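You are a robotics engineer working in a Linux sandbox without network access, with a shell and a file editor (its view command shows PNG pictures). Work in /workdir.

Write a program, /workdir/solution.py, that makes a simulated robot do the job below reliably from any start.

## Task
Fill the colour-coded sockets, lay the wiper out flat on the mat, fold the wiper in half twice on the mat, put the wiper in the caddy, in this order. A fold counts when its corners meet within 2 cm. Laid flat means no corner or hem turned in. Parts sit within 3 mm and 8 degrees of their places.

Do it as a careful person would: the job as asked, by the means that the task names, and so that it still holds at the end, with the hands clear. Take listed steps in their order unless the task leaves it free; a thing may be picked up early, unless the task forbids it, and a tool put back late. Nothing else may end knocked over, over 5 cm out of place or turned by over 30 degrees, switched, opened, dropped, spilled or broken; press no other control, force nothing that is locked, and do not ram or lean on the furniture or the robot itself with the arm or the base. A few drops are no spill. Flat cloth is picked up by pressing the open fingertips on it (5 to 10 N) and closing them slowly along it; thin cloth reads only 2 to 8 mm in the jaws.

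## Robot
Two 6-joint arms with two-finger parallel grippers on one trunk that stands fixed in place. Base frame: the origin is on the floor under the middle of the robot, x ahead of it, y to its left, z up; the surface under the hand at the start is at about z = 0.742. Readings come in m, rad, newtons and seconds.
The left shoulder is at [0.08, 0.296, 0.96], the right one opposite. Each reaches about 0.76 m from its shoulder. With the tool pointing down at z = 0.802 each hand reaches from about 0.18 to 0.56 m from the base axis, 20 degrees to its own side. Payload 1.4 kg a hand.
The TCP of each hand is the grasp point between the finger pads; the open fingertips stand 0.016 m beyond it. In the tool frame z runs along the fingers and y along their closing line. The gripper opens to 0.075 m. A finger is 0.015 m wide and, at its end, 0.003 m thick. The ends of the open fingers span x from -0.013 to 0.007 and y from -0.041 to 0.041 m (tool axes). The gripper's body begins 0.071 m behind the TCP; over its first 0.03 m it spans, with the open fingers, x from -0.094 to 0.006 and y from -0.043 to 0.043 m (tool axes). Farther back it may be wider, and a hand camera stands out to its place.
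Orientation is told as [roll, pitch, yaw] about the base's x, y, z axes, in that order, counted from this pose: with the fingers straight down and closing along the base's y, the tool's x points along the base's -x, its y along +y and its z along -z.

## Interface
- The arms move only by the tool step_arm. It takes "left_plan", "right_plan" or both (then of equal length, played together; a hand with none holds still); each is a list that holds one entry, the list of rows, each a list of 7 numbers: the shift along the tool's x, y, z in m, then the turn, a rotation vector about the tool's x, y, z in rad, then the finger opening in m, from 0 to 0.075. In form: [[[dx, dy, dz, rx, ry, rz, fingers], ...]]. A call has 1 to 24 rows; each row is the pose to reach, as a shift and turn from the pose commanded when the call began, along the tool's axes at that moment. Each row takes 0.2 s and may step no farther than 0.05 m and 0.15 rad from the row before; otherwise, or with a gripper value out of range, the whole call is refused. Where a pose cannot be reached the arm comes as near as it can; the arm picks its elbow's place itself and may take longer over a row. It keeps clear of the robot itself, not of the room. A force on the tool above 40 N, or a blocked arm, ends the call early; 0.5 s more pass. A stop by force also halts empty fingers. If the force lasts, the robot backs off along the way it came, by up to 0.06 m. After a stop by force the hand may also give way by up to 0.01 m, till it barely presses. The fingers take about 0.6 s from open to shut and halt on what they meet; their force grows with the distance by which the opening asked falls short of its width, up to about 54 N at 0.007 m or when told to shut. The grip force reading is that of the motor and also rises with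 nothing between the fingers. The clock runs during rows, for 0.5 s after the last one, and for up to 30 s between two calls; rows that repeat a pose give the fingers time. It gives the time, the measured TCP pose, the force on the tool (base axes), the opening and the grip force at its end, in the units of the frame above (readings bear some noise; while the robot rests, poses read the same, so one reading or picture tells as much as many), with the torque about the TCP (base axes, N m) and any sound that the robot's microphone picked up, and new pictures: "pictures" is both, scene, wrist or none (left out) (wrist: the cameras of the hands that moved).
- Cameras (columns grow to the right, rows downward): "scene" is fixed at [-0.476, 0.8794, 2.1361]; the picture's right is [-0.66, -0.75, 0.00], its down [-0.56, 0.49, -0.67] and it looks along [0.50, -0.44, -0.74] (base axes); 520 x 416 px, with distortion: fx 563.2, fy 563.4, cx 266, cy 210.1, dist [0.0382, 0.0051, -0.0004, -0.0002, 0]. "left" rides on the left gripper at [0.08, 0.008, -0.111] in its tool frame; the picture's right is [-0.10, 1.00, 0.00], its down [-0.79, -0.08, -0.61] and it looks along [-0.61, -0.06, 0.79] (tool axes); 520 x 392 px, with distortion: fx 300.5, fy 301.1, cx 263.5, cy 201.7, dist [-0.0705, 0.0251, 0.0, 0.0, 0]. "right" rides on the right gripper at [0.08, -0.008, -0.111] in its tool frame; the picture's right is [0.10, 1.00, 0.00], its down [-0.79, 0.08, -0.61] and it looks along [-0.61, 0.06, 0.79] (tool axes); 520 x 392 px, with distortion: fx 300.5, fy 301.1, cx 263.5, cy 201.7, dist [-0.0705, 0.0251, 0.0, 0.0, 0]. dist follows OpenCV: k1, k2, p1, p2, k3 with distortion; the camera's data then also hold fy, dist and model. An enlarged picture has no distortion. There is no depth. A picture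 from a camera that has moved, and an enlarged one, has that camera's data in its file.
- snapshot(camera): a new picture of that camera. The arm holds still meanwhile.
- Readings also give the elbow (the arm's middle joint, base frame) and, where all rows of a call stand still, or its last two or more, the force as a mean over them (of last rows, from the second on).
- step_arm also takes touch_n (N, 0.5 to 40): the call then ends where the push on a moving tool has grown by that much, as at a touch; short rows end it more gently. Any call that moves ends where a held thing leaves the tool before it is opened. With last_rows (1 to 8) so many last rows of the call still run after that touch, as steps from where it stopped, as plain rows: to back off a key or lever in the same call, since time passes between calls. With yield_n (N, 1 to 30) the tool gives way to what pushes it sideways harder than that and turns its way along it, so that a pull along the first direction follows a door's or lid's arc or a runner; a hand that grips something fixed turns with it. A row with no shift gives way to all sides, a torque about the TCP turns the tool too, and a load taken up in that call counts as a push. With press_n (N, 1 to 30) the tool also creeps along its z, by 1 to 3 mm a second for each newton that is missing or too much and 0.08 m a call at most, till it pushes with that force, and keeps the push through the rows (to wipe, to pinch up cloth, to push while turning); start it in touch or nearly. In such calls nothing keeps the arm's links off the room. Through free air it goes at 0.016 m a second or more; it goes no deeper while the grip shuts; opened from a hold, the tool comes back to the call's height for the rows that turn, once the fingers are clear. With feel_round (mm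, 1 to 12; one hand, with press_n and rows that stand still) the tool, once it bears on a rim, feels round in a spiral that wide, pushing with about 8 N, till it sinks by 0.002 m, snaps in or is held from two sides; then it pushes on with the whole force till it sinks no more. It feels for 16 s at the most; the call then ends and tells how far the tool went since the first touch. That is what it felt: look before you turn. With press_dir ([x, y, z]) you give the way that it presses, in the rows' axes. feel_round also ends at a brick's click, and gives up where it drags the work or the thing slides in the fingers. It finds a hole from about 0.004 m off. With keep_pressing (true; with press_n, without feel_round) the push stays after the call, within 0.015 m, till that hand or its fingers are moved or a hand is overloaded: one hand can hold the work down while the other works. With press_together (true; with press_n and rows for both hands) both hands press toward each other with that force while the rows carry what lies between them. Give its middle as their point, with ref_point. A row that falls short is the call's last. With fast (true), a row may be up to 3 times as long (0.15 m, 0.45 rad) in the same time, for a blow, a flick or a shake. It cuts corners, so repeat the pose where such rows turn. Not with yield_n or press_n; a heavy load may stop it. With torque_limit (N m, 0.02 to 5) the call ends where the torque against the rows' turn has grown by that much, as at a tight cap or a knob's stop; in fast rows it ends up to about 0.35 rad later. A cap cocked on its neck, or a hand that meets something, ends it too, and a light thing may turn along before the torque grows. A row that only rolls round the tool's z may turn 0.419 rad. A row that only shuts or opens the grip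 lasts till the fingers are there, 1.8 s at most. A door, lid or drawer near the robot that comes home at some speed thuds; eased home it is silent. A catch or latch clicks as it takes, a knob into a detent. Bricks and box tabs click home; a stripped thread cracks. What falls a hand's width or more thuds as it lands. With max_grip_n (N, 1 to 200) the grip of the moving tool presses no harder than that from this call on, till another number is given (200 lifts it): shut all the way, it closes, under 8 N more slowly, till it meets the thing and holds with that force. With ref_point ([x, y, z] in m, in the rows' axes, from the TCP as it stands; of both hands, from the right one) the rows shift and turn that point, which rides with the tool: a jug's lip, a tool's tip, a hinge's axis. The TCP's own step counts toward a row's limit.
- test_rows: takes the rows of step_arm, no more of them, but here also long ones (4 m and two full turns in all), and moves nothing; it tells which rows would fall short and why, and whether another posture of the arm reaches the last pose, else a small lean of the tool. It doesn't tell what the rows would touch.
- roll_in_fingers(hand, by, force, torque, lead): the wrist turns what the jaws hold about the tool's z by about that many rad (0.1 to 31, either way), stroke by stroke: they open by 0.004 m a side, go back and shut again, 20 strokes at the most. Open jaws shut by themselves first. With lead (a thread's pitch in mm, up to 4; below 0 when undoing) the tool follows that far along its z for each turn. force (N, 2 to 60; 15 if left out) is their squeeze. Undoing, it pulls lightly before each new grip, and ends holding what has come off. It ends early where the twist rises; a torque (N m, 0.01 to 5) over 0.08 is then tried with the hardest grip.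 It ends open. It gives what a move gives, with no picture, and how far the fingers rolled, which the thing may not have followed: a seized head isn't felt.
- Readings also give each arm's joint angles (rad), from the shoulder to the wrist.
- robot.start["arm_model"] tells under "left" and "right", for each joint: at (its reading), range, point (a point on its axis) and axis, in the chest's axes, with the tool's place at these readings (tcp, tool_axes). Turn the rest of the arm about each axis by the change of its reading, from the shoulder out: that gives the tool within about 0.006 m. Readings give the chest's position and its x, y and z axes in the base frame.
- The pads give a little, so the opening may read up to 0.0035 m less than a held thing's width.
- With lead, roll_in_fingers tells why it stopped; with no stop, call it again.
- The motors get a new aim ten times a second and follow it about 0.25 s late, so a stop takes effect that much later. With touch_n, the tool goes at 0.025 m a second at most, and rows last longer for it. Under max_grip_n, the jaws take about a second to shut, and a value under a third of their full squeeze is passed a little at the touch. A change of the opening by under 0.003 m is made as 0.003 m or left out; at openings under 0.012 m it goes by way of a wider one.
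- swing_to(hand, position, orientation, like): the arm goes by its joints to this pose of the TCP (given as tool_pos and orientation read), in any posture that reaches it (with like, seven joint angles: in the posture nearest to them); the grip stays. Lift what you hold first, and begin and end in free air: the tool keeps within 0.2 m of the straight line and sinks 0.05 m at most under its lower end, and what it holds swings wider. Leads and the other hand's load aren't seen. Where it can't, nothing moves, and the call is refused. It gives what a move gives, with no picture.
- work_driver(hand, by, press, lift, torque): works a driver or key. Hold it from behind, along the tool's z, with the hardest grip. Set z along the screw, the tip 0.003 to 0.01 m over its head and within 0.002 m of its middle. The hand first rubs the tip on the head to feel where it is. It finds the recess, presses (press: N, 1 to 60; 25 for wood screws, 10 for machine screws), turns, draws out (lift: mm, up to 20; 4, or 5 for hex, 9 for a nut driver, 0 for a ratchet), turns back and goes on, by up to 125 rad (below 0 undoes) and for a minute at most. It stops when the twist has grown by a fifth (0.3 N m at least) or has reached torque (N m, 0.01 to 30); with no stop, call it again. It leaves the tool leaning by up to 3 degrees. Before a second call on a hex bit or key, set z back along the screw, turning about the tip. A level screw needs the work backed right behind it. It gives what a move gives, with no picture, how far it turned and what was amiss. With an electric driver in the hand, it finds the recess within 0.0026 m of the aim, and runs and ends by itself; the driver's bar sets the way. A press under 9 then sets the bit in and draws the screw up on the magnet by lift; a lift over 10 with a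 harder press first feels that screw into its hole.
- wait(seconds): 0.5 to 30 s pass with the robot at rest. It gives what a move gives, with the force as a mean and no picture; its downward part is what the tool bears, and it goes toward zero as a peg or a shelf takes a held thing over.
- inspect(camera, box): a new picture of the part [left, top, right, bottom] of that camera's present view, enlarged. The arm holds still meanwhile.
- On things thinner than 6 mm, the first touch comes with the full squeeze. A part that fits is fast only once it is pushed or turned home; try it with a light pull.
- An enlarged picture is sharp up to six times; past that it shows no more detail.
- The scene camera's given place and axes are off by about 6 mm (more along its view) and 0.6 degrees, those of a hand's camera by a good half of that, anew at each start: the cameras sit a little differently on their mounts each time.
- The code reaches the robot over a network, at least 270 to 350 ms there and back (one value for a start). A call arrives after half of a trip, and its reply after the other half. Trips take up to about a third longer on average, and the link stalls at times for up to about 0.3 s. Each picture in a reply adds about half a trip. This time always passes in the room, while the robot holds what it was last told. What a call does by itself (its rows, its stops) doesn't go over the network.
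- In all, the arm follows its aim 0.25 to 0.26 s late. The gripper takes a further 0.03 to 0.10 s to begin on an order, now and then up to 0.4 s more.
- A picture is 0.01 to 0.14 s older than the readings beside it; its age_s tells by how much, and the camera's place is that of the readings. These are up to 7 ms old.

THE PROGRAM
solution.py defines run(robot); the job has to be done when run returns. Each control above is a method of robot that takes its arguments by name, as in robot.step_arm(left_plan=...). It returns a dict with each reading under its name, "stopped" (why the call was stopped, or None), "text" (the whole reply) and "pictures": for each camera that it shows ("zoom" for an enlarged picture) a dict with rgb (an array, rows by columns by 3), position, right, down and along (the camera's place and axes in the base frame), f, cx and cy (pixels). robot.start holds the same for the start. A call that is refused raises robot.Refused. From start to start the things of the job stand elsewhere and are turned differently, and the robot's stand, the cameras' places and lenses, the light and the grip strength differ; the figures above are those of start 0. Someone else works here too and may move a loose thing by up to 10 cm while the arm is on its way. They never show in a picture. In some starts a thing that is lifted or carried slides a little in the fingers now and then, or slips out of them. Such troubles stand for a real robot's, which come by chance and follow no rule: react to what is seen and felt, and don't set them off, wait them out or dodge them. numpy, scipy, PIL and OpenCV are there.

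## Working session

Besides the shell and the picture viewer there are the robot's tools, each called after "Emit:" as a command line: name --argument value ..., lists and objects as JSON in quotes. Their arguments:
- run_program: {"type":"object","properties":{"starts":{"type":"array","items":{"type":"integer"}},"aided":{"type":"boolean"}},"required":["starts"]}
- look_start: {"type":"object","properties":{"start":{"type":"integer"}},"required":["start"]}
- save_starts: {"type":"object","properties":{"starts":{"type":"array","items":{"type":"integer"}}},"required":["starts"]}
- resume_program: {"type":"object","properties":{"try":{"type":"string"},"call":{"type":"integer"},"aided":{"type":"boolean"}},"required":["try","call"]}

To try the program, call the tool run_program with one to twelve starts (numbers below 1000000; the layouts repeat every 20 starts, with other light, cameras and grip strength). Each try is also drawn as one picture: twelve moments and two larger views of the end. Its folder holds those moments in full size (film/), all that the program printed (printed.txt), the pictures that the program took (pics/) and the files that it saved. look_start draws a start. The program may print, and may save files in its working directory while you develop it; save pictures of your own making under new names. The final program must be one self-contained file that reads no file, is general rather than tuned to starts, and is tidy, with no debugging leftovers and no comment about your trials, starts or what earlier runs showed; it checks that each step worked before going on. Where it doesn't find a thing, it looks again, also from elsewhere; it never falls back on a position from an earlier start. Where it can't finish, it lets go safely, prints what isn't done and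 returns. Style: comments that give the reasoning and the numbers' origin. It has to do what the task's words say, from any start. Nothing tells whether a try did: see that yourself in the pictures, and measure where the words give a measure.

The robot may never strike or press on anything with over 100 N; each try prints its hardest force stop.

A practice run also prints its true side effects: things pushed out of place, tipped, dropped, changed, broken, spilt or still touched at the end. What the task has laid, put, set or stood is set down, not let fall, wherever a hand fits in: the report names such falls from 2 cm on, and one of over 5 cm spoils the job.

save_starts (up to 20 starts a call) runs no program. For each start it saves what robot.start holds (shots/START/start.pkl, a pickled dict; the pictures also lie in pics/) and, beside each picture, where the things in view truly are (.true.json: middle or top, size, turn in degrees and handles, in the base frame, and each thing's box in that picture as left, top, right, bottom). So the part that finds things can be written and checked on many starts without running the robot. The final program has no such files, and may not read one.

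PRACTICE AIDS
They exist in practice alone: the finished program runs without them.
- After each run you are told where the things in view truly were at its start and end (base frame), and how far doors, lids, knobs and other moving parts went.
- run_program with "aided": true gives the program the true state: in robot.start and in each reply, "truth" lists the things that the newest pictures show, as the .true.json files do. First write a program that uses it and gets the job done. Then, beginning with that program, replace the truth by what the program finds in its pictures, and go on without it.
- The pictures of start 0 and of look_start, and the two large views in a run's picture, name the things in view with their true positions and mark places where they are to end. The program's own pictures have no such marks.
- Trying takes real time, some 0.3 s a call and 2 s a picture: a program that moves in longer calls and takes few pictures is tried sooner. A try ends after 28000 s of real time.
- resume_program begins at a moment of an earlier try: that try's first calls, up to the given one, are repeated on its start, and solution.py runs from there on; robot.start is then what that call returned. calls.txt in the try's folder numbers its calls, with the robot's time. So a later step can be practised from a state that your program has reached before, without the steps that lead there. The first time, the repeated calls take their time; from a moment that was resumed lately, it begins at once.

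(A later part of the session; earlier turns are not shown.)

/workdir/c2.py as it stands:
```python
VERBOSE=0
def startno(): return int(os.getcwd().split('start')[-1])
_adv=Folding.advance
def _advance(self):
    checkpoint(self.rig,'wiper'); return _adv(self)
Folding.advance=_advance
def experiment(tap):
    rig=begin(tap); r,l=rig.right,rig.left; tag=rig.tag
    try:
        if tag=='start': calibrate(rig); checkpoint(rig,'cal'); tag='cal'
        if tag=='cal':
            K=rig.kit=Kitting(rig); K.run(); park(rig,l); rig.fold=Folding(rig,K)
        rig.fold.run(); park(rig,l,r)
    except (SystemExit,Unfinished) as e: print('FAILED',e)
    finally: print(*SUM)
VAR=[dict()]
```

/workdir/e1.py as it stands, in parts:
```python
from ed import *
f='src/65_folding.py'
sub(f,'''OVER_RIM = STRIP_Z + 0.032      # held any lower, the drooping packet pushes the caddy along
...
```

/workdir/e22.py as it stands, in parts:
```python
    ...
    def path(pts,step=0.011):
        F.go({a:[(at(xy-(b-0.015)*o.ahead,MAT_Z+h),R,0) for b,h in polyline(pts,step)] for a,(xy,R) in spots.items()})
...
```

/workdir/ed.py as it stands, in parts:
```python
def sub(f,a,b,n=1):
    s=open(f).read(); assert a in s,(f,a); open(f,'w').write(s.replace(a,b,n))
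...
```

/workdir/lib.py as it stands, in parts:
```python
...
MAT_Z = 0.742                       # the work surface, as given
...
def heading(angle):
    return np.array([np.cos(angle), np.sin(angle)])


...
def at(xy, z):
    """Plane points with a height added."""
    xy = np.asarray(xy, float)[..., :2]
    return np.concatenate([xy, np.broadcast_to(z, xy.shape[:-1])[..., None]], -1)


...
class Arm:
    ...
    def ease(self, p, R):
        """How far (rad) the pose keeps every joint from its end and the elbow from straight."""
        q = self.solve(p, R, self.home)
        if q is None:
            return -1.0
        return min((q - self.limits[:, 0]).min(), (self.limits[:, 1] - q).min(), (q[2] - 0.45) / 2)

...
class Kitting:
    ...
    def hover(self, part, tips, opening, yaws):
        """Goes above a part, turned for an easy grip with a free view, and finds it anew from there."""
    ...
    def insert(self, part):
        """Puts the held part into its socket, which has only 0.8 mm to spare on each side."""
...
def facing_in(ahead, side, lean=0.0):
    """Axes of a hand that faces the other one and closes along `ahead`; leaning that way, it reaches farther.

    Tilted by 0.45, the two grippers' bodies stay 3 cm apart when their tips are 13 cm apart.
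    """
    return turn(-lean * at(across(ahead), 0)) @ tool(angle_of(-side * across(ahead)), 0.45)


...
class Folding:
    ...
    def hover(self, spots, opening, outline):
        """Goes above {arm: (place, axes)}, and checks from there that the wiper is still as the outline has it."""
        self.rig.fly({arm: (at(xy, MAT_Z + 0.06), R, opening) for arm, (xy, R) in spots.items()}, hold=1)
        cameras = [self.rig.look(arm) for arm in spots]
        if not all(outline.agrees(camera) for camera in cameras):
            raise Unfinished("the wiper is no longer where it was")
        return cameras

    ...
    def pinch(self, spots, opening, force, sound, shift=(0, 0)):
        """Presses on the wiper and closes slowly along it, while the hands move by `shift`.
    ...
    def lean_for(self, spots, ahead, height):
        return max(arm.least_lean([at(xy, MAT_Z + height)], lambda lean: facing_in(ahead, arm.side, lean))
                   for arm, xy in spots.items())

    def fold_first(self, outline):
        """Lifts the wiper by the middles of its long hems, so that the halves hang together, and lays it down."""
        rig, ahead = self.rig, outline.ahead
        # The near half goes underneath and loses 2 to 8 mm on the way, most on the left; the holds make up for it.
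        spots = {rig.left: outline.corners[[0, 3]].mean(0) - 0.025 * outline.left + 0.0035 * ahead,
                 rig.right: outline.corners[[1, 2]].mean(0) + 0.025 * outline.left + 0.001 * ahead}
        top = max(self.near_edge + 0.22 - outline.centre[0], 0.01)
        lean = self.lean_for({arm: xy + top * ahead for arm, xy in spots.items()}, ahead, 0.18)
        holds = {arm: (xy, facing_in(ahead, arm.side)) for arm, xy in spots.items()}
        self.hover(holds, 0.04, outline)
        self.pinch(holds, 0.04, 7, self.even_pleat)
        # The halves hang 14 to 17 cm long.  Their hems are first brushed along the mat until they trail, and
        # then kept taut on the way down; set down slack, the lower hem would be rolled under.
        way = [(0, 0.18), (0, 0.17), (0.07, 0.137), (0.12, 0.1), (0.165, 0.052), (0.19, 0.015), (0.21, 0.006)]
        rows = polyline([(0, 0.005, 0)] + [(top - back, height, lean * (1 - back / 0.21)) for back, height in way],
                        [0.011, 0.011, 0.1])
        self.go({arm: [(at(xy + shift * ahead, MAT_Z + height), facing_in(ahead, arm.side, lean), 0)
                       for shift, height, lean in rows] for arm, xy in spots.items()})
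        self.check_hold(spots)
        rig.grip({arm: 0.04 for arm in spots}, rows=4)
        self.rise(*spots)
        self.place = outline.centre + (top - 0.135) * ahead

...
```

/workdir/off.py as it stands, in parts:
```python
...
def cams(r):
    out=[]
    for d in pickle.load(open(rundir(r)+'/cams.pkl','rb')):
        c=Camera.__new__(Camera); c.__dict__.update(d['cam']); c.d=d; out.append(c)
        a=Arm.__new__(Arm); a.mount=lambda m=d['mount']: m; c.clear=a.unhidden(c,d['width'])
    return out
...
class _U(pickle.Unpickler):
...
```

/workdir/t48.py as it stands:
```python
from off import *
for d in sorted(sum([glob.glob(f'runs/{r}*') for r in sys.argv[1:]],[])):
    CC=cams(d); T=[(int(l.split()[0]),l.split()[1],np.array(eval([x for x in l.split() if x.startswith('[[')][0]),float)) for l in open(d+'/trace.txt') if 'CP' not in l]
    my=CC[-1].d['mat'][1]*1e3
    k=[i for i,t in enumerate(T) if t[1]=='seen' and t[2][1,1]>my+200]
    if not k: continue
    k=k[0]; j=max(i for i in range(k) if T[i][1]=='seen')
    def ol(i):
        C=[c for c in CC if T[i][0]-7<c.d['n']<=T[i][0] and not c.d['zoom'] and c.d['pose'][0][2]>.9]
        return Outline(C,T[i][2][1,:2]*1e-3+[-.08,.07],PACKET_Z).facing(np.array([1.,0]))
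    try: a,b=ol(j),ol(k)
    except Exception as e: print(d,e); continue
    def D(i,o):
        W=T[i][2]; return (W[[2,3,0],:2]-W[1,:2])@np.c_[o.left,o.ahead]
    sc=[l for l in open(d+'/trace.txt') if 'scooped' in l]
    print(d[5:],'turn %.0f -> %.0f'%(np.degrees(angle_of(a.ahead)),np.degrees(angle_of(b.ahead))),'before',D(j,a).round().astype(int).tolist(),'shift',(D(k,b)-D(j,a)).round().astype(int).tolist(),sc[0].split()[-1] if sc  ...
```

View /workdir/tmp/a.png

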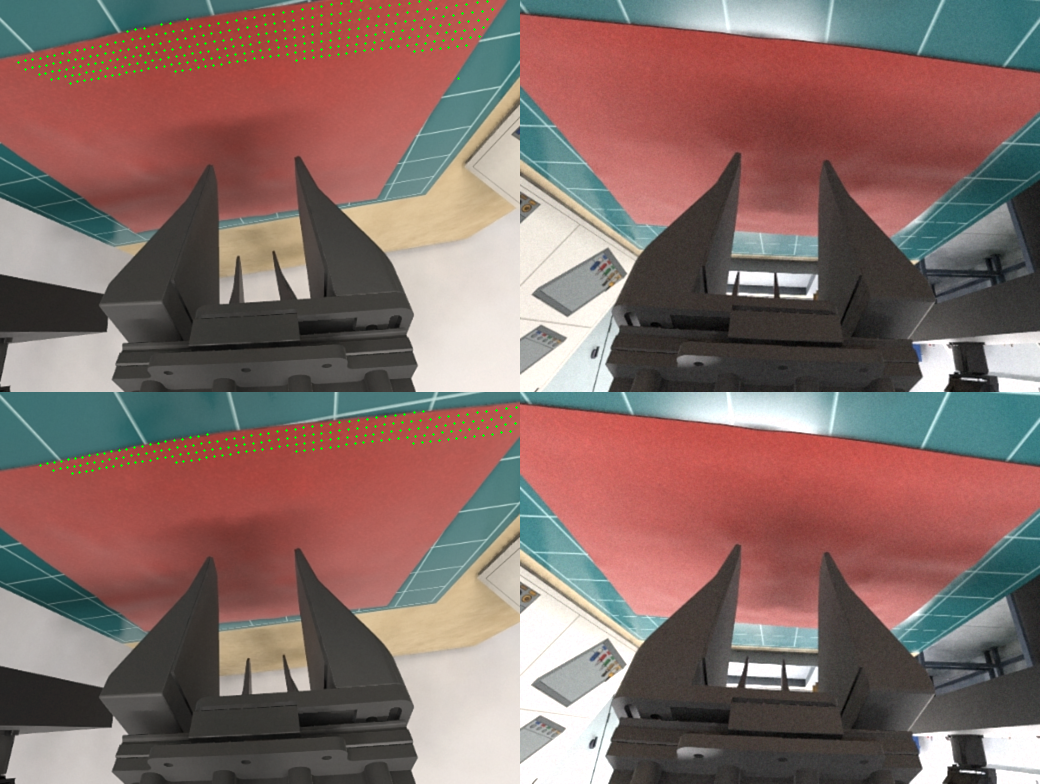

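```bash
cd /workdir && cat > t54.py <<'E'
import pickle,numpy as np
np.set_printoptions(linewidth=200, suppress=True, precision=3)
L=pickle.load(open('runs/183_start47/log.pkl','rb'))
for n in list(range(172,180))+list(range(190,194))+list(range(221,228)):
    name,k,o=L[n]
    print(n,name,o.get('time_s'),[len(k[p][0]) for p in k if p.endswith('plan')],np.array(o.get('left_joint angles',[])),np.array(o.get('left_tool_pos',[])),np.array(o.get('left_orientation',[])),o.get('left_ft_force'))
print(L[175][2]['text'][:600])
E
python3 t54.py; python3 - <<'E'
import sys; sys.path.insert(0,'/workdir')
import os; os.chdir('/workdir')
from off import *
for c in cams('183_start47'):
    if c.d['n'] in (175,191,207,223): print(c.d['n'],c.p,c.R[:,2],c.reading[0],c.reading[1],c.reading[2])
E
```

```text
172 inspect None [] [] [] [] None
173 step_arm 255.7 [16, 16] [ 0.606  1.363  0.     0.332  1.304  1.196 -1.018] [ 0.49  -0.029  0.801] [-0.074 -0.395 -1.637] [0.2, -1.3, -0.3]
174 wait 257.8 [] [ 0.609  1.367  0.     0.325  1.3    1.196 -1.018] [ 0.49  -0.031  0.8  ] [-0.07  -0.396 -1.64 ] [1.7, -1.3, -1.4]
175 snapshot None [] [] [] [] None
176 snapshot None [] [] [] [] None
177 step_arm 260.3 [4, 4] [ 0.609  1.367  0.     0.333  1.3    1.196 -1.018] [ 0.489 -0.031  0.798] [-0.075 -0.393 -1.639] [0.5, -0.1, -1.4]
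178 step_arm 262.0 [2, 2] [ 0.607  1.154  0.     0.684  1.138  1.196 -1.018] [ 0.481 -0.024  0.817] [-0.054 -0.407 -1.644] [-3.2, 1.5, 0.1]
179 step_arm 263.3 [2, 2] [ 0.606  1.084  0.     0.6    1.321  1.196 -1.018] [ 0.467 -0.014  0.872] [-0.082 -0.391 -1.634] [-1.6, 1.3, -0.8]
190 wait 284.5 [] [ 0.604  1.354  0.     0.346  1.293  1.19  -1.018] [ 0.49  -0.03   0.801] [-0.073 -0.401 -1.635] [1.9, -1.1, -1.0]
191 snapshot None [] [] [] [] None
192 snapshot None [] [] [] [] None
193 step_arm 287.0 [4, 4] [ 0.606  1.354  0.     0.354  1.292  1.19  -1.018] [ 0.489 -0.029  0.8  ] [-0.079 -0.398 -1.634] [1.2, -1.1, -0.4]
221 step_arm 332.6 [16, 16] [ 0.607  1.26   0.     0.501  1.237  1.192 -1.018] [ 0.484 -0.027  0.81 ] [-0.077 -0.396 -1.637] [0.9, -0.3, 0.0]
222 wait 334.6 [] [ 0.607  1.26   0.     0.511  1.218  1.192 -1.018] [ 0.486 -0.028  0.807] [-0.068 -0.401 -1.64 ] [2.3, -1.4, -1.3]
223 snapshot None [] [] [] [] None
224 snapshot None [] [] [] [] None
225 step_arm 337.0 [3, 3] [ 0.607  1.278  0.     0.616  1.075  1.192 -1.019] [ 0.491 -0.032  0.773] [-0.047 -0.412 -1.649] [-3.2, 2.6, 1.2]
226 step_arm 338.8 [5, 5] [ 0.611  1.293  0.     0.639  1.028  1.196 -1.016] [ 0.492 -0.034  0.759] [-0.04  -0.412 -1.653] [-1.6, 2.2, 7.6]
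227 step_arm 343.4 [13, 13] [ 0.611  1.309  0.     0.606  1.044  1.196 -1.012] [ 0.493 -0.035  0.759] [-0.04  -0.414 -1.649] [0.9, 1.3, 6.7]
taken
175 [0.5022 0.0801 0.8695] [-0.13   -0.8797 -0.4574] [ 0.609  1.367  0.325  1.3    1.196 -1.018] [ 1.      1.     -1.     -0.3333 -1.     -1.    ] [ 0.4886 -0.0376  0.7852]
191 [0.5023 0.0813 0.8702] [-0.1301 -0.8819 -0.4531] [ 0.604  1.354  0.346  1.293  1.19  -1.018] [ 0.3333  1.     -1.     -1.     -1.     -1.    ] [ 0.4888 -0.0364  0.7864]
207 [0.5027 0.083  0.8746] [-0.1283 -0.8813 -0.4548] [ 0.602  1.353  0.335  1.306  1.194 -1.021] [ 1.  1. -1. -1. -1. -1.] [ 0.4893 -0.035   0.7906]
223 [0.4981 0.083  0.8764] [-0.1295 -0.882  -0.453 ] [ 0.607  1.26   0.511  1.218  1.192 -1.018] [ 1.  1.  1. -1. -1. -1.] [ 0.4845 -0.0349  0.7926]
```

```bash
cd /workdir && cat > t55.py <<'E'
from off import *
from off import _U
for k,f in sorted(pickle.load(open('tmp/bymat.pkl','rb')).items()):
    rig=_U(open(f,'rb')).load()[0]; mat=rig.mat
    goal = np.array([np.clip(0.48, mat[0] - 0.04, mat[0] + 0.04), mat[1] - 0.03]); A=np.array([1.,0])
    out=[]
    for dy in (0,0.015,0.03):
        out.append([rig.left.ease(at(goal+[0.0035+d,0.114+dy-d],MAT_Z+z),facing_in(A,1)) for d,z in ((0,0),(0,.06),(.018,0))])
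    print(mat.round(2),np.round(out,2).tolist(), round(rig.right.ease(at(goal+[.025,-.114],MAT_Z+.06),facing_in(A,-1)),2))
E
python3 t55.py
```

```text
[ 0.42 -0.12] [[0.34, 0.3, 0.21], [0.37, 0.34, 0.26], [0.4, 0.37, 0.3]] 0.5
[ 0.42 -0.07] [[0.47, 0.43, 0.37], [0.49, 0.46, 0.4], [0.51, 0.48, 0.43]] 0.55
[ 0.47 -0.13] [[0.18, 0.12, -1.0], [0.23, 0.18, 0.02], [0.27, 0.23, 0.11]] 0.42
[ 0.47 -0.12] [[0.28, 0.24, 0.13], [0.32, 0.28, 0.19], [0.35, 0.31, 0.23]] 0.41
[ 0.47 -0.07] [[0.41, 0.37, 0.3], [0.43, 0.4, 0.34], [0.46, 0.42, 0.36]] 0.45
[ 0.46 -0.02] [[0.48, 0.44, 0.39], [0.5, 0.46, 0.41], [0.51, 0.48, 0.43]] 0.45
[ 0.52 -0.13] [[0.31, 0.27, 0.17], [0.35, 0.31, 0.22], [0.38, 0.34, 0.27]] 0.4
[ 0.52 -0.12] [[0.34, 0.3, 0.21], [0.37, 0.33, 0.25], [0.4, 0.37, 0.3]] 0.43
[ 0.52 -0.07] [[0.36, 0.33, 0.25], [0.39, 0.35, 0.28], [0.42, 0.38, 0.31]] 0.45
[ 0.52 -0.01] [[0.47, 0.43, 0.38], [0.48, 0.45, 0.4], [0.5, 0.47, 0.42]] 0.45
[ 0.53 -0.12] [[0.23, 0.18, 0.02], [0.27, 0.23, 0.11], [0.31, 0.27, 0.17]] 0.37
[ 0.56 -0.02] [[0.27, 0.22, 0.12], [0.3, 0.25, 0.16], [0.32, 0.27, 0.19]] 0.3
```

```bash
cd /workdir && python3 - <<'E'
from ed import *
f='src/65_folding.py'
sub(f,'''mat[1] - 0.03])
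        angle, onto''','''mat[1] - 0.03])
        # The left hand has the longer way to its hem, and is to get there with 2.5 cm to spare.
        while goal[1] < mat[1] and self.rig.left.ease(at(goal + [0.022, 0.096], MAT_Z), facing_in(heading(0), 1)) < 0.03:
            goal[1] += 0.005
        angle, onto''')
sub(f,'''        holds = {arm: (xy, facing_in(ahead, arm.side)) for arm, xy in spots.items()}
        self.hover(holds, 0.04, outline)
        self.pinch(holds, 0.04, 7, self.even_pleat)
''','''
        def holds(lean):
            return {arm: (xy, facing_in(ahead, arm.side, lean)) for arm, xy in spots.items()}

        self.hover(holds(self.lean_for(spots, ahead, 0.06)), 0.04, outline)
        self.pinch(holds(0), 0.04, 7, self.even_pleat)
''')
E
./mk.sh cdev.py c2.py && python3 -m pyflakes lib.py 2>/dev/null | head
```

```text
(no output)
```

Emit:
run_program --starts '[78,74,61,64,47,68,69,82,86,96,71,40]' --aided true

```text
start 78: the program ran to its end; ended at 588 s after 370 calls; force stops 0; side effects: none; picture: runs/184_start78/film.png
truly, at the start (base frame, m): oil dropper middle [0.517, 0.487, 0.782], turned 81.0 degrees; tip brush middle [0.409, 0.236, 0.776], turned 48.0 degrees; green gauge middle [0.445, 0.529, 0.773], turned 105.0 degrees; red gauge middle [0.455, 0.569, 0.773], turned 98.0 degrees; wax stick middle [0.373, 0.411, 0.771], turned -160.0 degrees; wiper middle [0.511, -0.372, 0.741], its own corners [[0.396, -0.195, 0.744], [0.309, -0.448, 0.739], [0.629, -0.556, 0.741], [0.714, -0.291, 0.741]], 99% lying open; mat top [0.57, -0.02, 0.742], turned -90.0 degrees; caddy top [0.638, 0.325, 0.744], turned -90.0 degrees
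truly, at the end (base frame, m): oil dropper middle [0.477, 0.405, 0.786], turned -170.0 degrees; tip brush middle [0.478, 0.365, 0.78], turned 67.0 degrees; green gauge middle [0.477, 0.324, 0.776], turned 90.0 degrees; red gauge middle [0.478, 0.284, 0.776], turned 58.0 degrees; wax stick middle [0.478, 0.244, 0.774], turned -165.0 degrees; wiper middle [0.628, 0.322, 0.748], its own corners [[0.703, 0.267, 0.76], [0.694, 0.238, 0.745], [0.696, 0.239, 0.746], [0.701, 0.253, 0.759]], 26% lying open; mat top [0.57, -0.02, 0.742], turned -90.0 degrees; caddy top [0.638, 0.325, 0.744], turned -90.0 degrees; caddy middle [0.61, 0.325, 0.752], turned -90.0 degrees
truly, parts that move: spares box lid flap turns from 90 (shut) to 0 (open) degrees: 0 at the start, 0 to 0 on the way, 0 at the end; spares box right lid wing turns from 90 (shut) to 0 (open) degrees: 0 at the start, 0 to 0 on the way, 0 at the end
F8 F2 F4 F4 [1.9,1.9] S9 S7 [3.9,3.6] P26(2,1,2|-9,-1,20|-14,-9,19) P25 h8 P17(2,1,2|-1,1,14|-4,-6,15) h5 P16 P16 D[8.0 t0.51] cad0 P34(-1,2,1|-16,5,14|-30,5,15)

start 74: the program ran to its end; ended at 628 s after 398 calls; force stops 0; side effects: none; picture: runs/184_start74/film.png
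truly, at the start (base frame, m): oil dropper middle [0.457, 0.541, 0.782], turned -83.0 degrees; tip brush middle [0.304, 0.335, 0.776], turned 121.0 degrees; green gauge middle [0.265, 0.554, 0.773], turned 172.0 degrees; red gauge middle [0.275, 0.235, 0.773], turned -110.0 degrees; wax stick middle [0.292, 0.285, 0.771], turned 85.0 degrees; wiper middle [0.488, -0.35, 0.742], its own corners [[0.297, -0.258, 0.742], [0.355, -0.518, 0.742], [0.685, -0.446, 0.741], [0.62, -0.176, 0.743]], 99% lying open; mat top [0.47, -0.02, 0.742], turned -90.0 degrees; caddy top [0.538, 0.325, 0.744], turned -90.0 degrees; caddy middle [0.51, 0.325, 0.752], turned -90.0 degrees
truly, at the end (base frame, m): oil dropper middle [0.378, 0.405, 0.786], turned -54.0 degrees; tip brush middle [0.378, 0.365, 0.78], turned 142.0 degrees; green gauge middle [0.378, 0.325, 0.776], turned 157.0 degrees; red gauge middle [0.378, 0.285, 0.776], turned -82.0 degrees; wax stick middle [0.377, 0.245, 0.774], turned -155.0 degrees; wiper middle [0.51, 0.33, 0.749], its own corners [[0.588, 0.273, 0.754], [0.576, 0.252, 0.745], [0.588, 0.265, 0.746], [0.584, 0.259, 0.76]], 25% lying open; mat top [0.47, -0.02, 0.742], turned -90.0 degrees; caddy top [0.538, 0.325, 0.744], turned -90.0 degrees; caddy middle [0.51, 0.325, 0.752], turned -90.0 degrees
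truly, parts that move: spares box lid flap turns from 90 (shut) to 0 (open) degrees: 0 at the start, 0 to 0 on the way, 0 at the end
F8 F2 F2 F3 [2.0,2.0] S9 S8 S8 [3.2,4.1] P24(-7,11,1|-0,5,15|-15,3,19) P23 h12 P18(-6,11,1|8,6,12|-2,7,10) h-2 P18 P18 D[3.8 t0.06] cad0 P26(-14,11,1|-8,7,15|-22,10,9)

start 61: the program ran to its end; ended at 575 s after 368 calls; force stops 0; side effects: none; picture: runs/184_start61/film.png
truly, at the start (base frame, m): oil dropper middle [0.465, 0.4, 0.782], turned 36.0 degrees; tip brush middle [0.326, 0.24, 0.776], turned -17.0 degrees; green gauge middle [0.323, 0.188, 0.773], turned 18.0 degrees; red gauge middle [0.338, 0.142, 0.773], turned 11.0 degrees; wax stick middle [0.365, 0.359, 0.771], turned 67.0 degrees; wiper middle [0.492, -0.408, 0.742], its own corners [[0.289, -0.349, 0.742], [0.388, -0.597, 0.742], [0.702, -0.471, 0.741], [0.594, -0.214, 0.743]], 99% lying open; mat top [0.52, -0.12, 0.742], turned -90.0 degrees; caddy top [0.588, 0.225, 0.744], turned -90.0 degrees; caddy middle [0.56, 0.225, 0.752], turned -90.0 degrees
truly, at the end (base frame, m): oil dropper middle [0.428, 0.304, 0.786], turned 66.0 degrees; tip brush middle [0.428, 0.264, 0.78], turned -8.0 degrees; green gauge middle [0.428, 0.224, 0.776], turned 73.0 degrees; red gauge middle [0.428, 0.184, 0.776], turned 72.0 degrees; wax stick middle [0.429, 0.144, 0.774], turned 61.0 degrees; wiper middle [0.568, 0.223, 0.749], its own corners [[0.65, 0.173, 0.756], [0.645, 0.149, 0.745], [0.648, 0.158, 0.747], [0.647, 0.161, 0.757]], 26% lying open; mat top [0.52, -0.12, 0.742], turned -90.0 degrees; caddy top [0.588, 0.225, 0.744], turned -90.0 degrees; caddy middle [0.56, 0.225, 0.752], turned -90.0 degrees
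truly, parts that move: spares box lid flap turns from 90 (shut) to 0 (open) degrees: 0 at the start, 0 to 0 on the way, 0 at the end
F8 F2 F3 [1.8,2.0] S9 S8 S8 [4.0,3.7] P27(2,2,2|-5,-2,17|-15,-9,19) P25(2,2,2|-4,-4,17|-12,-10,19) h7 P14(2,2,2|5,-1,11|2,-6,12) h3 P13 P13 D[3.2 t0.43] cad0 P27(-9,3,2|-12,2,12|-24,4,11)

start 64: the program ran to its end; ended at 610 s after 398 calls; force stops 0; side effects: none; picture: runs/184_start64/film.png
truly, at the start (base frame, m): oil dropper middle [0.351, 0.219, 0.782], turned -93.0 degrees; tip brush middle [0.422, 0.38, 0.776], turned -21.0 degrees; green gauge middle [0.35, 0.3, 0.773], turned 33.0 degrees; red gauge middle [0.314, 0.163, 0.773], turned -167.0 degrees; wax stick middle [0.316, 0.418, 0.771], turned 86.0 degrees; wiper middle [0.536, -0.504, 0.741], its own corners [[0.338, -0.429, 0.742], [0.418, -0.684, 0.742], [0.74, -0.583, 0.741], [0.652, -0.319, 0.743]], 99% lying open; mat top [0.52, -0.12, 0.742], turned -90.0 degrees; caddy top [0.588, 0.225, 0.744], turned -90.0 degrees; spares box lid flap middle [0.49, 0.805, 0.741], turned to 0.0 degrees (shut 90.0, open 0.0); caddy middle [0.56, 0.225, 0.752], turned -90.0 degrees
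truly, at the end (base frame, m): oil dropper middle [0.429, 0.304, 0.786], turned -64.0 degrees; tip brush middle [0.427, 0.264, 0.78], turned -2.0 degrees; green gauge middle [0.428, 0.224, 0.776], turned 19.0 degrees; red gauge middle [0.427, 0.184, 0.776], turned -115.0 degrees; wax stick middle [0.428, 0.144, 0.774], turned 82.0 degrees; wiper middle [0.561, 0.213, 0.748], its own corners [[0.646, 0.174, 0.754], [0.629, 0.124, 0.745], [0.632, 0.124, 0.747], [0.637, 0.155, 0.759]], 28% lying open; mat top [0.52, -0.12, 0.742], turned -90.0 degrees; caddy top [0.588, 0.225, 0.744], turned -90.0 degrees; caddy middle [0.56, 0.225, 0.752], turned -90.0 degrees
truly, parts that move: spares box lid flap turns from 90 (shut) to 0 (open) degrees: 0 at the start, 0 to 0 on the way, 0 at the end
F8 F2 F3 F2 F3 [1.9,1.9] S8 S8 [6.3,4.9] P35(2,2,2|-20,3,18|-27,-4,20) P34 h14 P15(2,2,2|-7,4,13|-8,-1,13) h7 P15 P15 D[8.4 t0.43] cad0 P54(-0,3,2|-32,5,14|-51,12,9)

start 47: the program ran to its end; ended at 542 s after 345 calls; force stops 0; side effects: none; picture: runs/184_start47/film.png
truly, at the start (base frame, m): oil dropper middle [0.282, 0.323, 0.782], turned -111.0 degrees; tip brush middle [0.286, 0.163, 0.776], turned -98.0 degrees; green gauge middle [0.31, 0.366, 0.773], turned 90.0 degrees; red gauge middle [0.308, 0.251, 0.773], turned -119.0 degrees; wax stick middle [0.287, 0.109, 0.771], turned -105.0 degrees; wiper middle [0.437, -0.412, 0.742], its own corners [[0.281, -0.269, 0.744], [0.26, -0.535, 0.742], [0.597, -0.562, 0.741], [0.614, -0.284, 0.743]], 99% lying open; mat top [0.47, -0.12, 0.742], turned -90.0 degrees; caddy top [0.538, 0.225, 0.744], turned -90.0 degrees; caddy middle [0.51, 0.225, 0.752], turned -90.0 degrees
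truly, at the end (base frame, m): oil dropper middle [0.378, 0.304, 0.786], turned -83.0 degrees; tip brush middle [0.378, 0.264, 0.78], turned -78.0 degrees; green gauge middle [0.378, 0.224, 0.776], turned 103.0 degrees; red gauge middle [0.378, 0.184, 0.776], turned -89.0 degrees; wax stick middle [0.377, 0.145, 0.774], turned -55.0 degrees; wiper middle [0.513, 0.223, 0.749], its own corners [[0.598, 0.174, 0.757], [0.591, 0.153, 0.745], [0.594, 0.157, 0.746], [0.595, 0.16, 0.758]], 25% lying open; mat top [0.47, -0.12, 0.742], turned -90.0 degrees; caddy top [0.538, 0.225, 0.744], turned -90.0 degrees; caddy middle [0.51, 0.225, 0.752], turned -90.0 degrees
F8 F3 [2.0,2.0] S7 S8 S7 [4.8,3.5] P27(1,1,2|-10,0,20|-16,-8,20) P26 h8 P13(1,2,2|-1,2,13|-2,-4,12) h5 P13 P13 D[4.6 t0.29] cad0 P25(-4,3,1|-7,4,13|-21,7,12)

start 68: the program ran to its end; ended at 538 s after 340 calls; force stops 0; side effects: none; picture: runs/184_start68/film.png
truly, at the start (base frame, m): oil dropper middle [0.349, 0.432, 0.782], turned 120.0 degrees; tip brush middle [0.327, 0.147, 0.776], turned -83.0 degrees; green gauge middle [0.431, 0.418, 0.773], turned 163.0 degrees; red gauge middle [0.324, 0.371, 0.773], turned 39.0 degrees; wax stick middle [0.345, 0.293, 0.771], turned -27.0 degrees; wiper middle [0.506, -0.387, 0.742], its own corners [[0.34, -0.255, 0.744], [0.339, -0.522, 0.742], [0.676, -0.524, 0.741], [0.674, -0.246, 0.743]], 99% lying open; mat top [0.52, -0.12, 0.742], turned -90.0 degrees; caddy top [0.588, 0.225, 0.744], turned -90.0 degrees; caddy middle [0.56, 0.225, 0.752], turned -90.0 degrees
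truly, at the end (base frame, m): oil dropper middle [0.428, 0.304, 0.786], turned 149.0 degrees; tip brush middle [0.428, 0.264, 0.78], turned -64.0 degrees; green gauge middle [0.428, 0.224, 0.776], turned 147.0 degrees; red gauge middle [0.427, 0.184, 0.776], turned 91.0 degrees; wax stick middle [0.427, 0.144, 0.774], turned -33.0 degrees; wiper middle [0.561, 0.22, 0.749], its own corners [[0.635, 0.169, 0.758], [0.636, 0.139, 0.745], [0.638, 0.146, 0.746], [0.633, 0.155, 0.758]], 25% lying open; mat top [0.52, -0.12, 0.742], turned -90.0 degrees; caddy top [0.588, 0.225, 0.744], turned -90.0 degrees; caddy middle [0.56, 0.225, 0.752], turned -90.0 degrees
truly, parts that move: spares box lid flap turns from 90 (shut) to 0 (open) degrees: 0 at the start, 0 to 0 on the way, 0 at the end
F8 F4 [1.9,1.9] S8 S9 S8 [4.2,3.8] P29(3,2,1|-9,-4,20|-14,-12,20) P28 h5 P18(2,3,2|-0,-2,13|-3,-9,15) h11 P17 P17 D[8.4 t0.51] cad0 P33(-7,1,1|-16,-5,13|-30,-4,13)

start 69: the program ran to its end; ended at 570 s after 377 calls; force stops 0; side effects: none; picture: runs/184_start69/film.png
truly, at the start (base frame, m): oil dropper middle [0.262, 0.407, 0.782], turned 38.0 degrees; tip brush middle [0.276, 0.184, 0.776], turned 167.0 degrees; green gauge middle [0.277, 0.276, 0.773], turned 56.0 degrees; red gauge middle [0.284, 0.132, 0.773], turned 52.0 degrees; wax stick middle [0.342, 0.405, 0.771], turned -91.0 degrees; wiper middle [0.468, -0.446, 0.742], its own corners [[0.275, -0.359, 0.742], [0.339, -0.618, 0.742], [0.667, -0.537, 0.741], [0.595, -0.268, 0.743]], 99% lying open; mat top [0.47, -0.12, 0.742], turned -90.0 degrees; caddy top [0.538, 0.225, 0.744], turned -90.0 degrees; caddy middle [0.51, 0.225, 0.752], turned -90.0 degrees
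truly, at the end (base frame, m): oil dropper middle [0.378, 0.304, 0.786], turned 58.0 degrees; tip brush middle [0.378, 0.264, 0.78], turned -164.0 degrees; green gauge middle [0.378, 0.224, 0.776], turned 42.0 degrees; red gauge middle [0.378, 0.184, 0.776], turned 135.0 degrees; wax stick middle [0.378, 0.144, 0.774], turned -94.0 degrees; wiper middle [0.525, 0.227, 0.75], its own corners [[0.614, 0.186, 0.757], [0.607, 0.166, 0.745], [0.616, 0.187, 0.746], [0.616, 0.173, 0.758]], 25% lying open; mat top [0.47, -0.12, 0.742], turned -90.0 degrees; caddy top [0.538, 0.225, 0.744], turned -90.0 degrees; caddy middle [0.51, 0.225, 0.752], turned -90.0 degrees
truly, parts that move: spares box lid flap turns from 90 (shut) to 0 (open) degrees: 0 at the start, 0 to 0 on the way, 0 at the end
F7 F2 F2 F3 [1.9,1.9] S8 S8 S8 [4.2,3.9] P21(-0,3,2|8,0,17|-6,-8,19) P21 h7 P19(0,4,2|14,2,12|10,-2,11) h2 P19 P19 D[3.9 t0.28] cad0 P24(-20,11,1|-6,10,13|-19,9,12)

start 82: the program ran to its end; ended at 551 s after 350 calls; force stops 0; side effects: none; picture: runs/184_start82/film.png
truly, at the start (base frame, m): oil dropper middle [0.315, 0.266, 0.782], turned 121.0 degrees; tip brush middle [0.323, 0.36, 0.776], turned 10.0 degrees; green gauge middle [0.486, 0.575, 0.773], turned -155.0 degrees; red gauge middle [0.439, 0.475, 0.773], turned -120.0 degrees; wax stick middle [0.318, 0.498, 0.771], turned -19.0 degrees; wiper middle [0.516, -0.319, 0.742], its own corners [[0.347, -0.192, 0.744], [0.351, -0.458, 0.742], [0.689, -0.453, 0.741], [0.68, -0.175, 0.743]], 100% lying open; mat top [0.52, -0.02, 0.742], turned -90.0 degrees; caddy top [0.588, 0.325, 0.744], turned -90.0 degrees; caddy middle [0.56, 0.325, 0.752], turned -90.0 degrees
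truly, at the end (base frame, m): oil dropper middle [0.428, 0.404, 0.786], turned 150.0 degrees; tip brush middle [0.428, 0.365, 0.78], turned 37.0 degrees; green gauge middle [0.428, 0.326, 0.776], turned -99.0 degrees; red gauge middle [0.428, 0.284, 0.776], turned -91.0 degrees; wax stick middle [0.429, 0.246, 0.774], turned -25.0 degrees; wiper middle [0.573, 0.324, 0.749], its own corners [[0.656, 0.277, 0.751], [0.652, 0.251, 0.745], [0.654, 0.253, 0.746], [0.654, 0.262, 0.758]], 25% lying open; mat top [0.52, -0.02, 0.742], turned -90.0 degrees; caddy top [0.588, 0.325, 0.744], turned -90.0 degrees; caddy middle [0.56, 0.325, 0.752], turned -90.0 degrees
truly, parts that move: spares box lid flap turns from 90 (shut) to 0 (open) degrees: 0 at the start, 0 to 0 on the way, 0 at the end; spares box lid turns from 90 (shut) to 0 (open) degrees: 0 at the start, 0 to 0 on the way, 0 at the end; spares box left lid wing turns from 90 (shut) to 0 (open) degrees: 0 at the start, 0 to 0 on the way, 0 at the end
F8 F4 [1.8,1.8] S8 S8 S8 [3.6,3.9] P17(0,3,2|-4,1,17|-7,-5,15) P17 h5 P11(0,3,1|6,2,9|3,-1,9) h2 P12 P12 D[5.2 t0.29] cad0 P27(-2,2,1|-11,2,13|-26,4,6)

start 86: the program ran to its end; ended at 586 s after 378 calls; force stops 0; side effects: none; picture: runs/184_start86/film.png
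truly, at the start (base frame, m): oil dropper middle [0.244, 0.164, 0.782], turned 41.0 degrees; tip brush middle [0.238, 0.301, 0.776], turned 38.0 degrees; green gauge middle [0.215, 0.439, 0.773], turned 8.0 degrees; red gauge middle [0.207, 0.246, 0.773], turned 94.0 degrees; wax stick middle [0.314, 0.366, 0.771], turned -113.0 degrees; wiper middle [0.442, -0.488, 0.741], its own corners [[0.296, -0.335, 0.742], [0.258, -0.599, 0.742], [0.593, -0.647, 0.741], [0.627, -0.371, 0.741]], 99% lying open; mat top [0.42, -0.12, 0.742], turned -90.0 degrees; caddy top [0.488, 0.225, 0.744], turned -90.0 degrees; caddy middle [0.46, 0.225, 0.752], turned -90.0 degrees
truly, at the end (base frame, m): oil dropper middle [0.327, 0.305, 0.786], turned 69.0 degrees; tip brush middle [0.328, 0.264, 0.78], turned 67.0 degrees; green gauge middle [0.327, 0.225, 0.776], turned -15.0 degrees; red gauge middle [0.328, 0.184, 0.776], turned 88.0 degrees; wax stick middle [0.327, 0.145, 0.774], turned -118.0 degrees; wiper middle [0.475, 0.229, 0.749], its own corners [[0.554, 0.178, 0.757], [0.552, 0.158, 0.745], [0.553, 0.159, 0.746], [0.551, 0.159, 0.753]], 25% lying open; mat top [0.42, -0.12, 0.742], turned -90.0 degrees; caddy top [0.488, 0.225, 0.744], turned -90.0 degrees; caddy middle [0.46, 0.225, 0.752], turned -90.0 degrees
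truly, parts that move: spares box lid flap turns from 90 (shut) to 0 (open) degrees: 0 at the start, 0 to 0 on the way, 0 at the end
F7 [33.3,2.2] F6 F6 F6 [1.9,1.9] S4 S5 S4 [4.2,3.7] P19(2,2,2|2,1,17|-7,-1,18) P19 h-1 P13(1,2,1|10,2,7|3,1,13) h2 P13 P13 D[3.4 t0.13] cad0 P23(-1,1,1|-1,-1,8|-20,1,12)

start 96: the program ran to its end; ended at 562 s after 361 calls; force stops 0; side effects: none; picture: runs/184_start96/film.png
truly, at the start (base frame, m): oil dropper middle [0.355, 0.349, 0.782], turned -24.0 degrees; tip brush middle [0.338, 0.209, 0.776], turned -52.0 degrees; green gauge middle [0.349, 0.287, 0.773], turned 39.0 degrees; red gauge middle [0.325, 0.49, 0.773], turned -51.0 degrees; wax stick middle [0.395, 0.424, 0.771], turned 179.0 degrees; wiper middle [0.516, -0.388, 0.742], its own corners [[0.324, -0.298, 0.742], [0.384, -0.558, 0.742], [0.713, -0.482, 0.741], [0.646, -0.212, 0.743]], 99% lying open; mat top [0.52, -0.07, 0.742], turned -90.0 degrees; caddy top [0.588, 0.275, 0.744], turned -90.0 degrees; caddy middle [0.56, 0.275, 0.752], turned -90.0 degrees
truly, at the end (base frame, m): oil dropper middle [0.427, 0.355, 0.786], turned 16.0 degrees; tip brush middle [0.428, 0.314, 0.78], turned -32.0 degrees; green gauge middle [0.427, 0.275, 0.776], turned 16.0 degrees; red gauge middle [0.428, 0.234, 0.776], turned -23.0 degrees; wax stick middle [0.427, 0.195, 0.774], turned 173.0 degrees; wiper middle [0.572, 0.278, 0.75], its own corners [[0.66, 0.227, 0.749], [0.655, 0.226, 0.745], [0.659, 0.224, 0.747], [0.658, 0.212, 0.756]], 25% lying open; mat top [0.52, -0.07, 0.742], turned -90.0 degrees; caddy top [0.588, 0.275, 0.744], turned -90.0 degrees; caddy middle [0.56, 0.275, 0.752], turned -90.0 degrees
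F8 F3 F2 F4 [2.0,2.0] S8 S8 [4.2,4.0] P18(1,4,2|5,2,17|3,-5,16) P18 h5 P15(1,4,1|12,4,7|11,-1,8) h2 P14(0,4,1|12,2,7|8,1,8) P15 D[3.6 t0.44] cad0 P18(2,4,2|14,2,11|-1,5,4)

start 71: the program ran to its end; ended at 670 s after 429 calls; force stops 0; side effects: none; picture: runs/184_start71/film.png
truly, at the start (base frame, m): oil dropper middle [0.296, 0.458, 0.782], turned 135.0 degrees; tip brush middle [0.296, 0.29, 0.776], turned 40.0 degrees; green gauge middle [0.285, 0.353, 0.773], turned -71.0 degrees; red gauge middle [0.377, 0.485, 0.773], turned -61.0 degrees; wax stick middle [0.456, 0.438, 0.771], turned -56.0 degrees; wiper middle [0.389, -0.453, 0.741], its own corners [[0.229, -0.315, 0.742], [0.217, -0.582, 0.74], [0.554, -0.597, 0.741], [0.561, -0.319, 0.741]], 99% lying open; mat top [0.47, -0.07, 0.742], turned -90.0 degrees; caddy top [0.538, 0.275, 0.744], turned -90.0 degrees; caddy middle [0.51, 0.275, 0.752], turned -90.0 degrees
truly, at the end (base frame, m): oil dropper middle [0.378, 0.355, 0.786], turned 163.0 degrees; tip brush middle [0.377, 0.315, 0.78], turned 58.0 degrees; green gauge middle [0.377, 0.274, 0.776], turned -94.0 degrees; red gauge middle [0.378, 0.234, 0.776], turned -32.0 degrees; wax stick middle [0.378, 0.195, 0.774], turned -61.0 degrees; wiper middle [0.526, 0.276, 0.749], its own corners [[0.618, 0.242, 0.757], [0.617, 0.234, 0.745], [0.621, 0.235, 0.747], [0.619, 0.226, 0.757]], 26% lying open; mat top [0.47, -0.07, 0.742], turned -90.0 degrees; caddy top [0.538, 0.275, 0.744], turned -90.0 degrees; caddy middle [0.51, 0.275, 0.752], turned -90.0 degrees
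truly, parts that move: spares box lid flap turns from 90 (shut) to 0 (open) degrees: 0 at the start, 0 to 0 on the way, 0 at the end
F7 F3 [33.4,2.4] F6 F7 F6 F6 [2.0,2.0] S5 S6 S5 [4.0,3.7] P21(3,4,2|3,1,19|-3,-4,20) P21 h-0 P16(2,4,1|11,1,10|7,-3,14) h3 P16 P16 D[4.0 t0.12] cad0 P16(-0,4,2|8,0,12|-8,3,12)

start 40: the program ran to its end; ended at 537 s after 337 calls; force stops 0; side effects: none; picture: runs/184_start40/film.png
truly, at the start (base frame, m): oil dropper middle [0.234, 0.334, 0.782], turned 131.0 degrees; tip brush middle [0.233, 0.413, 0.776], turned 118.0 degrees; green gauge middle [0.215, 0.179, 0.773], turned -56.0 degrees; red gauge middle [0.249, 0.243, 0.773], turned -59.0 degrees; wax stick middle [0.323, 0.478, 0.771], turned -139.0 degrees; wiper middle [0.451, -0.362, 0.742], its own corners [[0.273, -0.248, 0.744], [0.298, -0.513, 0.742], [0.634, -0.481, 0.741], [0.603, -0.205, 0.743]], 99% lying open; mat top [0.42, -0.07, 0.742], turned -90.0 degrees; caddy top [0.488, 0.275, 0.744], turned -90.0 degrees; caddy middle [0.46, 0.275, 0.752], turned -90.0 degrees
truly, at the end (base frame, m): oil dropper middle [0.327, 0.355, 0.786], turned 156.0 degrees; tip brush middle [0.328, 0.314, 0.78], turned 139.0 degrees; green gauge middle [0.328, 0.275, 0.776], turned -79.0 degrees; red gauge middle [0.328, 0.234, 0.776], turned -29.0 degrees; wax stick middle [0.327, 0.195, 0.774], turned -145.0 degrees; wiper middle [0.473, 0.281, 0.749], its own corners [[0.563, 0.231, 0.754], [0.552, 0.224, 0.745], [0.558, 0.229, 0.746], [0.559, 0.22, 0.759]], 26% lying open; mat top [0.42, -0.07, 0.742], turned -90.0 degrees; caddy top [0.488, 0.275, 0.744], turned -90.0 degrees; caddy middle [0.46, 0.275, 0.752], turned -90.0 degrees
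truly, parts that move: spares box lid flap turns from 90 (shut) to 0 (open) degrees: 0 at the start, 0 to 0 on the way, 0 at the end
F8 F3 [2.5,2.5] S5 S6 S5 [3.7,3.9] P20(-0,4,1|4,3,19|2,1,17) P19 h6 P17(-2,4,1|12,4,10|8,3,9) h2 P17 P17 D[6.7 t0.00] cad0 P16(-4,6,1|5,7,14|-6,12,9)
```

```bash
cd /workdir && cat > t56.py <<'E'
from off import *
for d in sorted(sum([glob.glob(f'runs/{r}*') for r in sys.argv[1:]],[])):
    T=[(int(l.split()[0]),l.split()[1],np.array(eval([x for x in l.split() if x.startswith('[[')][0]),float),l) for l in open(d+'/trace.txt') if 'CP' not in l]
    ks=[i for i,t in enumerate(T) if t[1]=='scooped']
    if not ks: continue
    k=ks[0]
    def D(i): W=T[i][2]; return (W[[2,3,0]]-W[1])[:,1].astype(int).tolist()
    L=pickle.load(open(d+'/log.pkl','rb'))
    print(d[5:],T[k][0],'before',D(k-1),'shut',D(k),'end',D(k+1) if k+1<len(T) else '','| bottom moved',(T[k][2][1]-T[k-1][2][1])[:2],'top',(T[k][2][0]-T[k-1][2][0]),' '.join(T[k][3].split()[-2:]))
E
python3 t56.py 184; python3 t48.py 184 | cut -c1-60
```

```text
184_start40 321 before [1, -12, -8] shut [1, -10, -4] end [5, -4, 7] | bottom moved [-1.  4.] top [ 0.  8. -1.] top27 w6.7,74.3
184_start47 329 before [-2, 0, 3] shut [-2, 0, 5] end [4, 7, 21] | bottom moved [ 0. 11.] top [ 3. 13. -1.] top28 w4.6,74.8
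184_start61 352 before [-2, -5, -1] shut [-2, -6, -1] end [9, 12, 24] | bottom moved [ 2. 14.] top [ 5. 14. -1.] top31 w3.2,74.2
184_start64 382 before [-2, 7, 8] shut [-2, 7, 10] end [0, 31, 50] | bottom moved [-3.  7.] top [-2.  9. -1.] top24 w8.4,74.5
184_start68 324 before [-3, 0, 4] shut [-3, 0, 6] end [7, 16, 30] | bottom moved [-2.  5.] top [-2.  7. -1.] top28 w8.4,74.5
184_start69 361 before [0, -15, -9] shut [0, -16, -7] end [21, 7, 20] | bottom moved [ 1. 13.] top [ 2. 15.  2.] top32 w3.9,74.4
184_start71 413 before [-3, -12, -5] shut [-3, -13, -2] end [1, -8, 8] | bottom moved [ 2. 14.] top [ 3. 17. -2.] top31 w4.0,75.0
184_start74 382 before [6, -8, 2] shut [6, -8, 9] end [13, 7, 21] | bottom moved [-10.   0.] top [-10.   7.   2.] top29 w3.8,74.5
184_start78 353 before [-2, 1, 4] shut [-2, 1, 9] end [1, 15, 29] | bottom moved [-10.   0.] top [-7.  5. -1.] top29 w8.0,74.8
184_start82 334 before [0, -6, -1] shut [-1, -6, 3] end [2, 11, 26] | bottom moved [-12.   1.] top [-13.   5.  -2.] top30 w5.2,74.6
184_start86 362 before [-2, -10, -3] shut [-2, -10, 4] end [1, 1, 20] | bottom moved [-17.  -5.] top [-17.   2.  -1.] top29 w3.4,74.6
184_start96 345 before [-1, -13, -9] shut [-2, -14, -7] end [-2, -14, 1] | bottom moved [2. 7.] top [ 3.  9. -1.] top30 w3.6,75.0
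184_start40 turn -0 -> 5 before [[1, 4], [-12, 4], [-8, 3]] 
184_start47 turn -0 -> -1 before [[-2, 1], [0, 1], [3, -3]] 
184_start61 turn -1 -> -1 before [[-2, 2], [-5, -2], [-1, -6
184_start64 turn -0 -> -6 before [[-2, 2], [7, 4], [8, 0]] s
184_start68 turn -2 -> -6 before [[-3, 2], [0, -2], [4, -7]]
184_start69 turn -1 -> 6 before [[0, 3], [-15, 1], [-9, -2]]
184_start71 turn -0 -> 11 before [[-3, 3], [-12, 0], [-5, -1
184_start74 turn -1 -> -5 before [[6, 10], [-8, 6], [2, 7]] 
184_start78 turn -2 -> -9 before [[-2, 2], [1, 1], [4, -4]] 
184_start82 turn -1 -> -1 before [[0, 3], [-6, 2], [-1, 0]] 
184_start86 turn -0 -> -3 before [[-2, 2], [-10, 2], [-3, 1]
184_start96 turn -1 -> 2 before [[-1, 4], [-13, 3], [-9, 1]]
```

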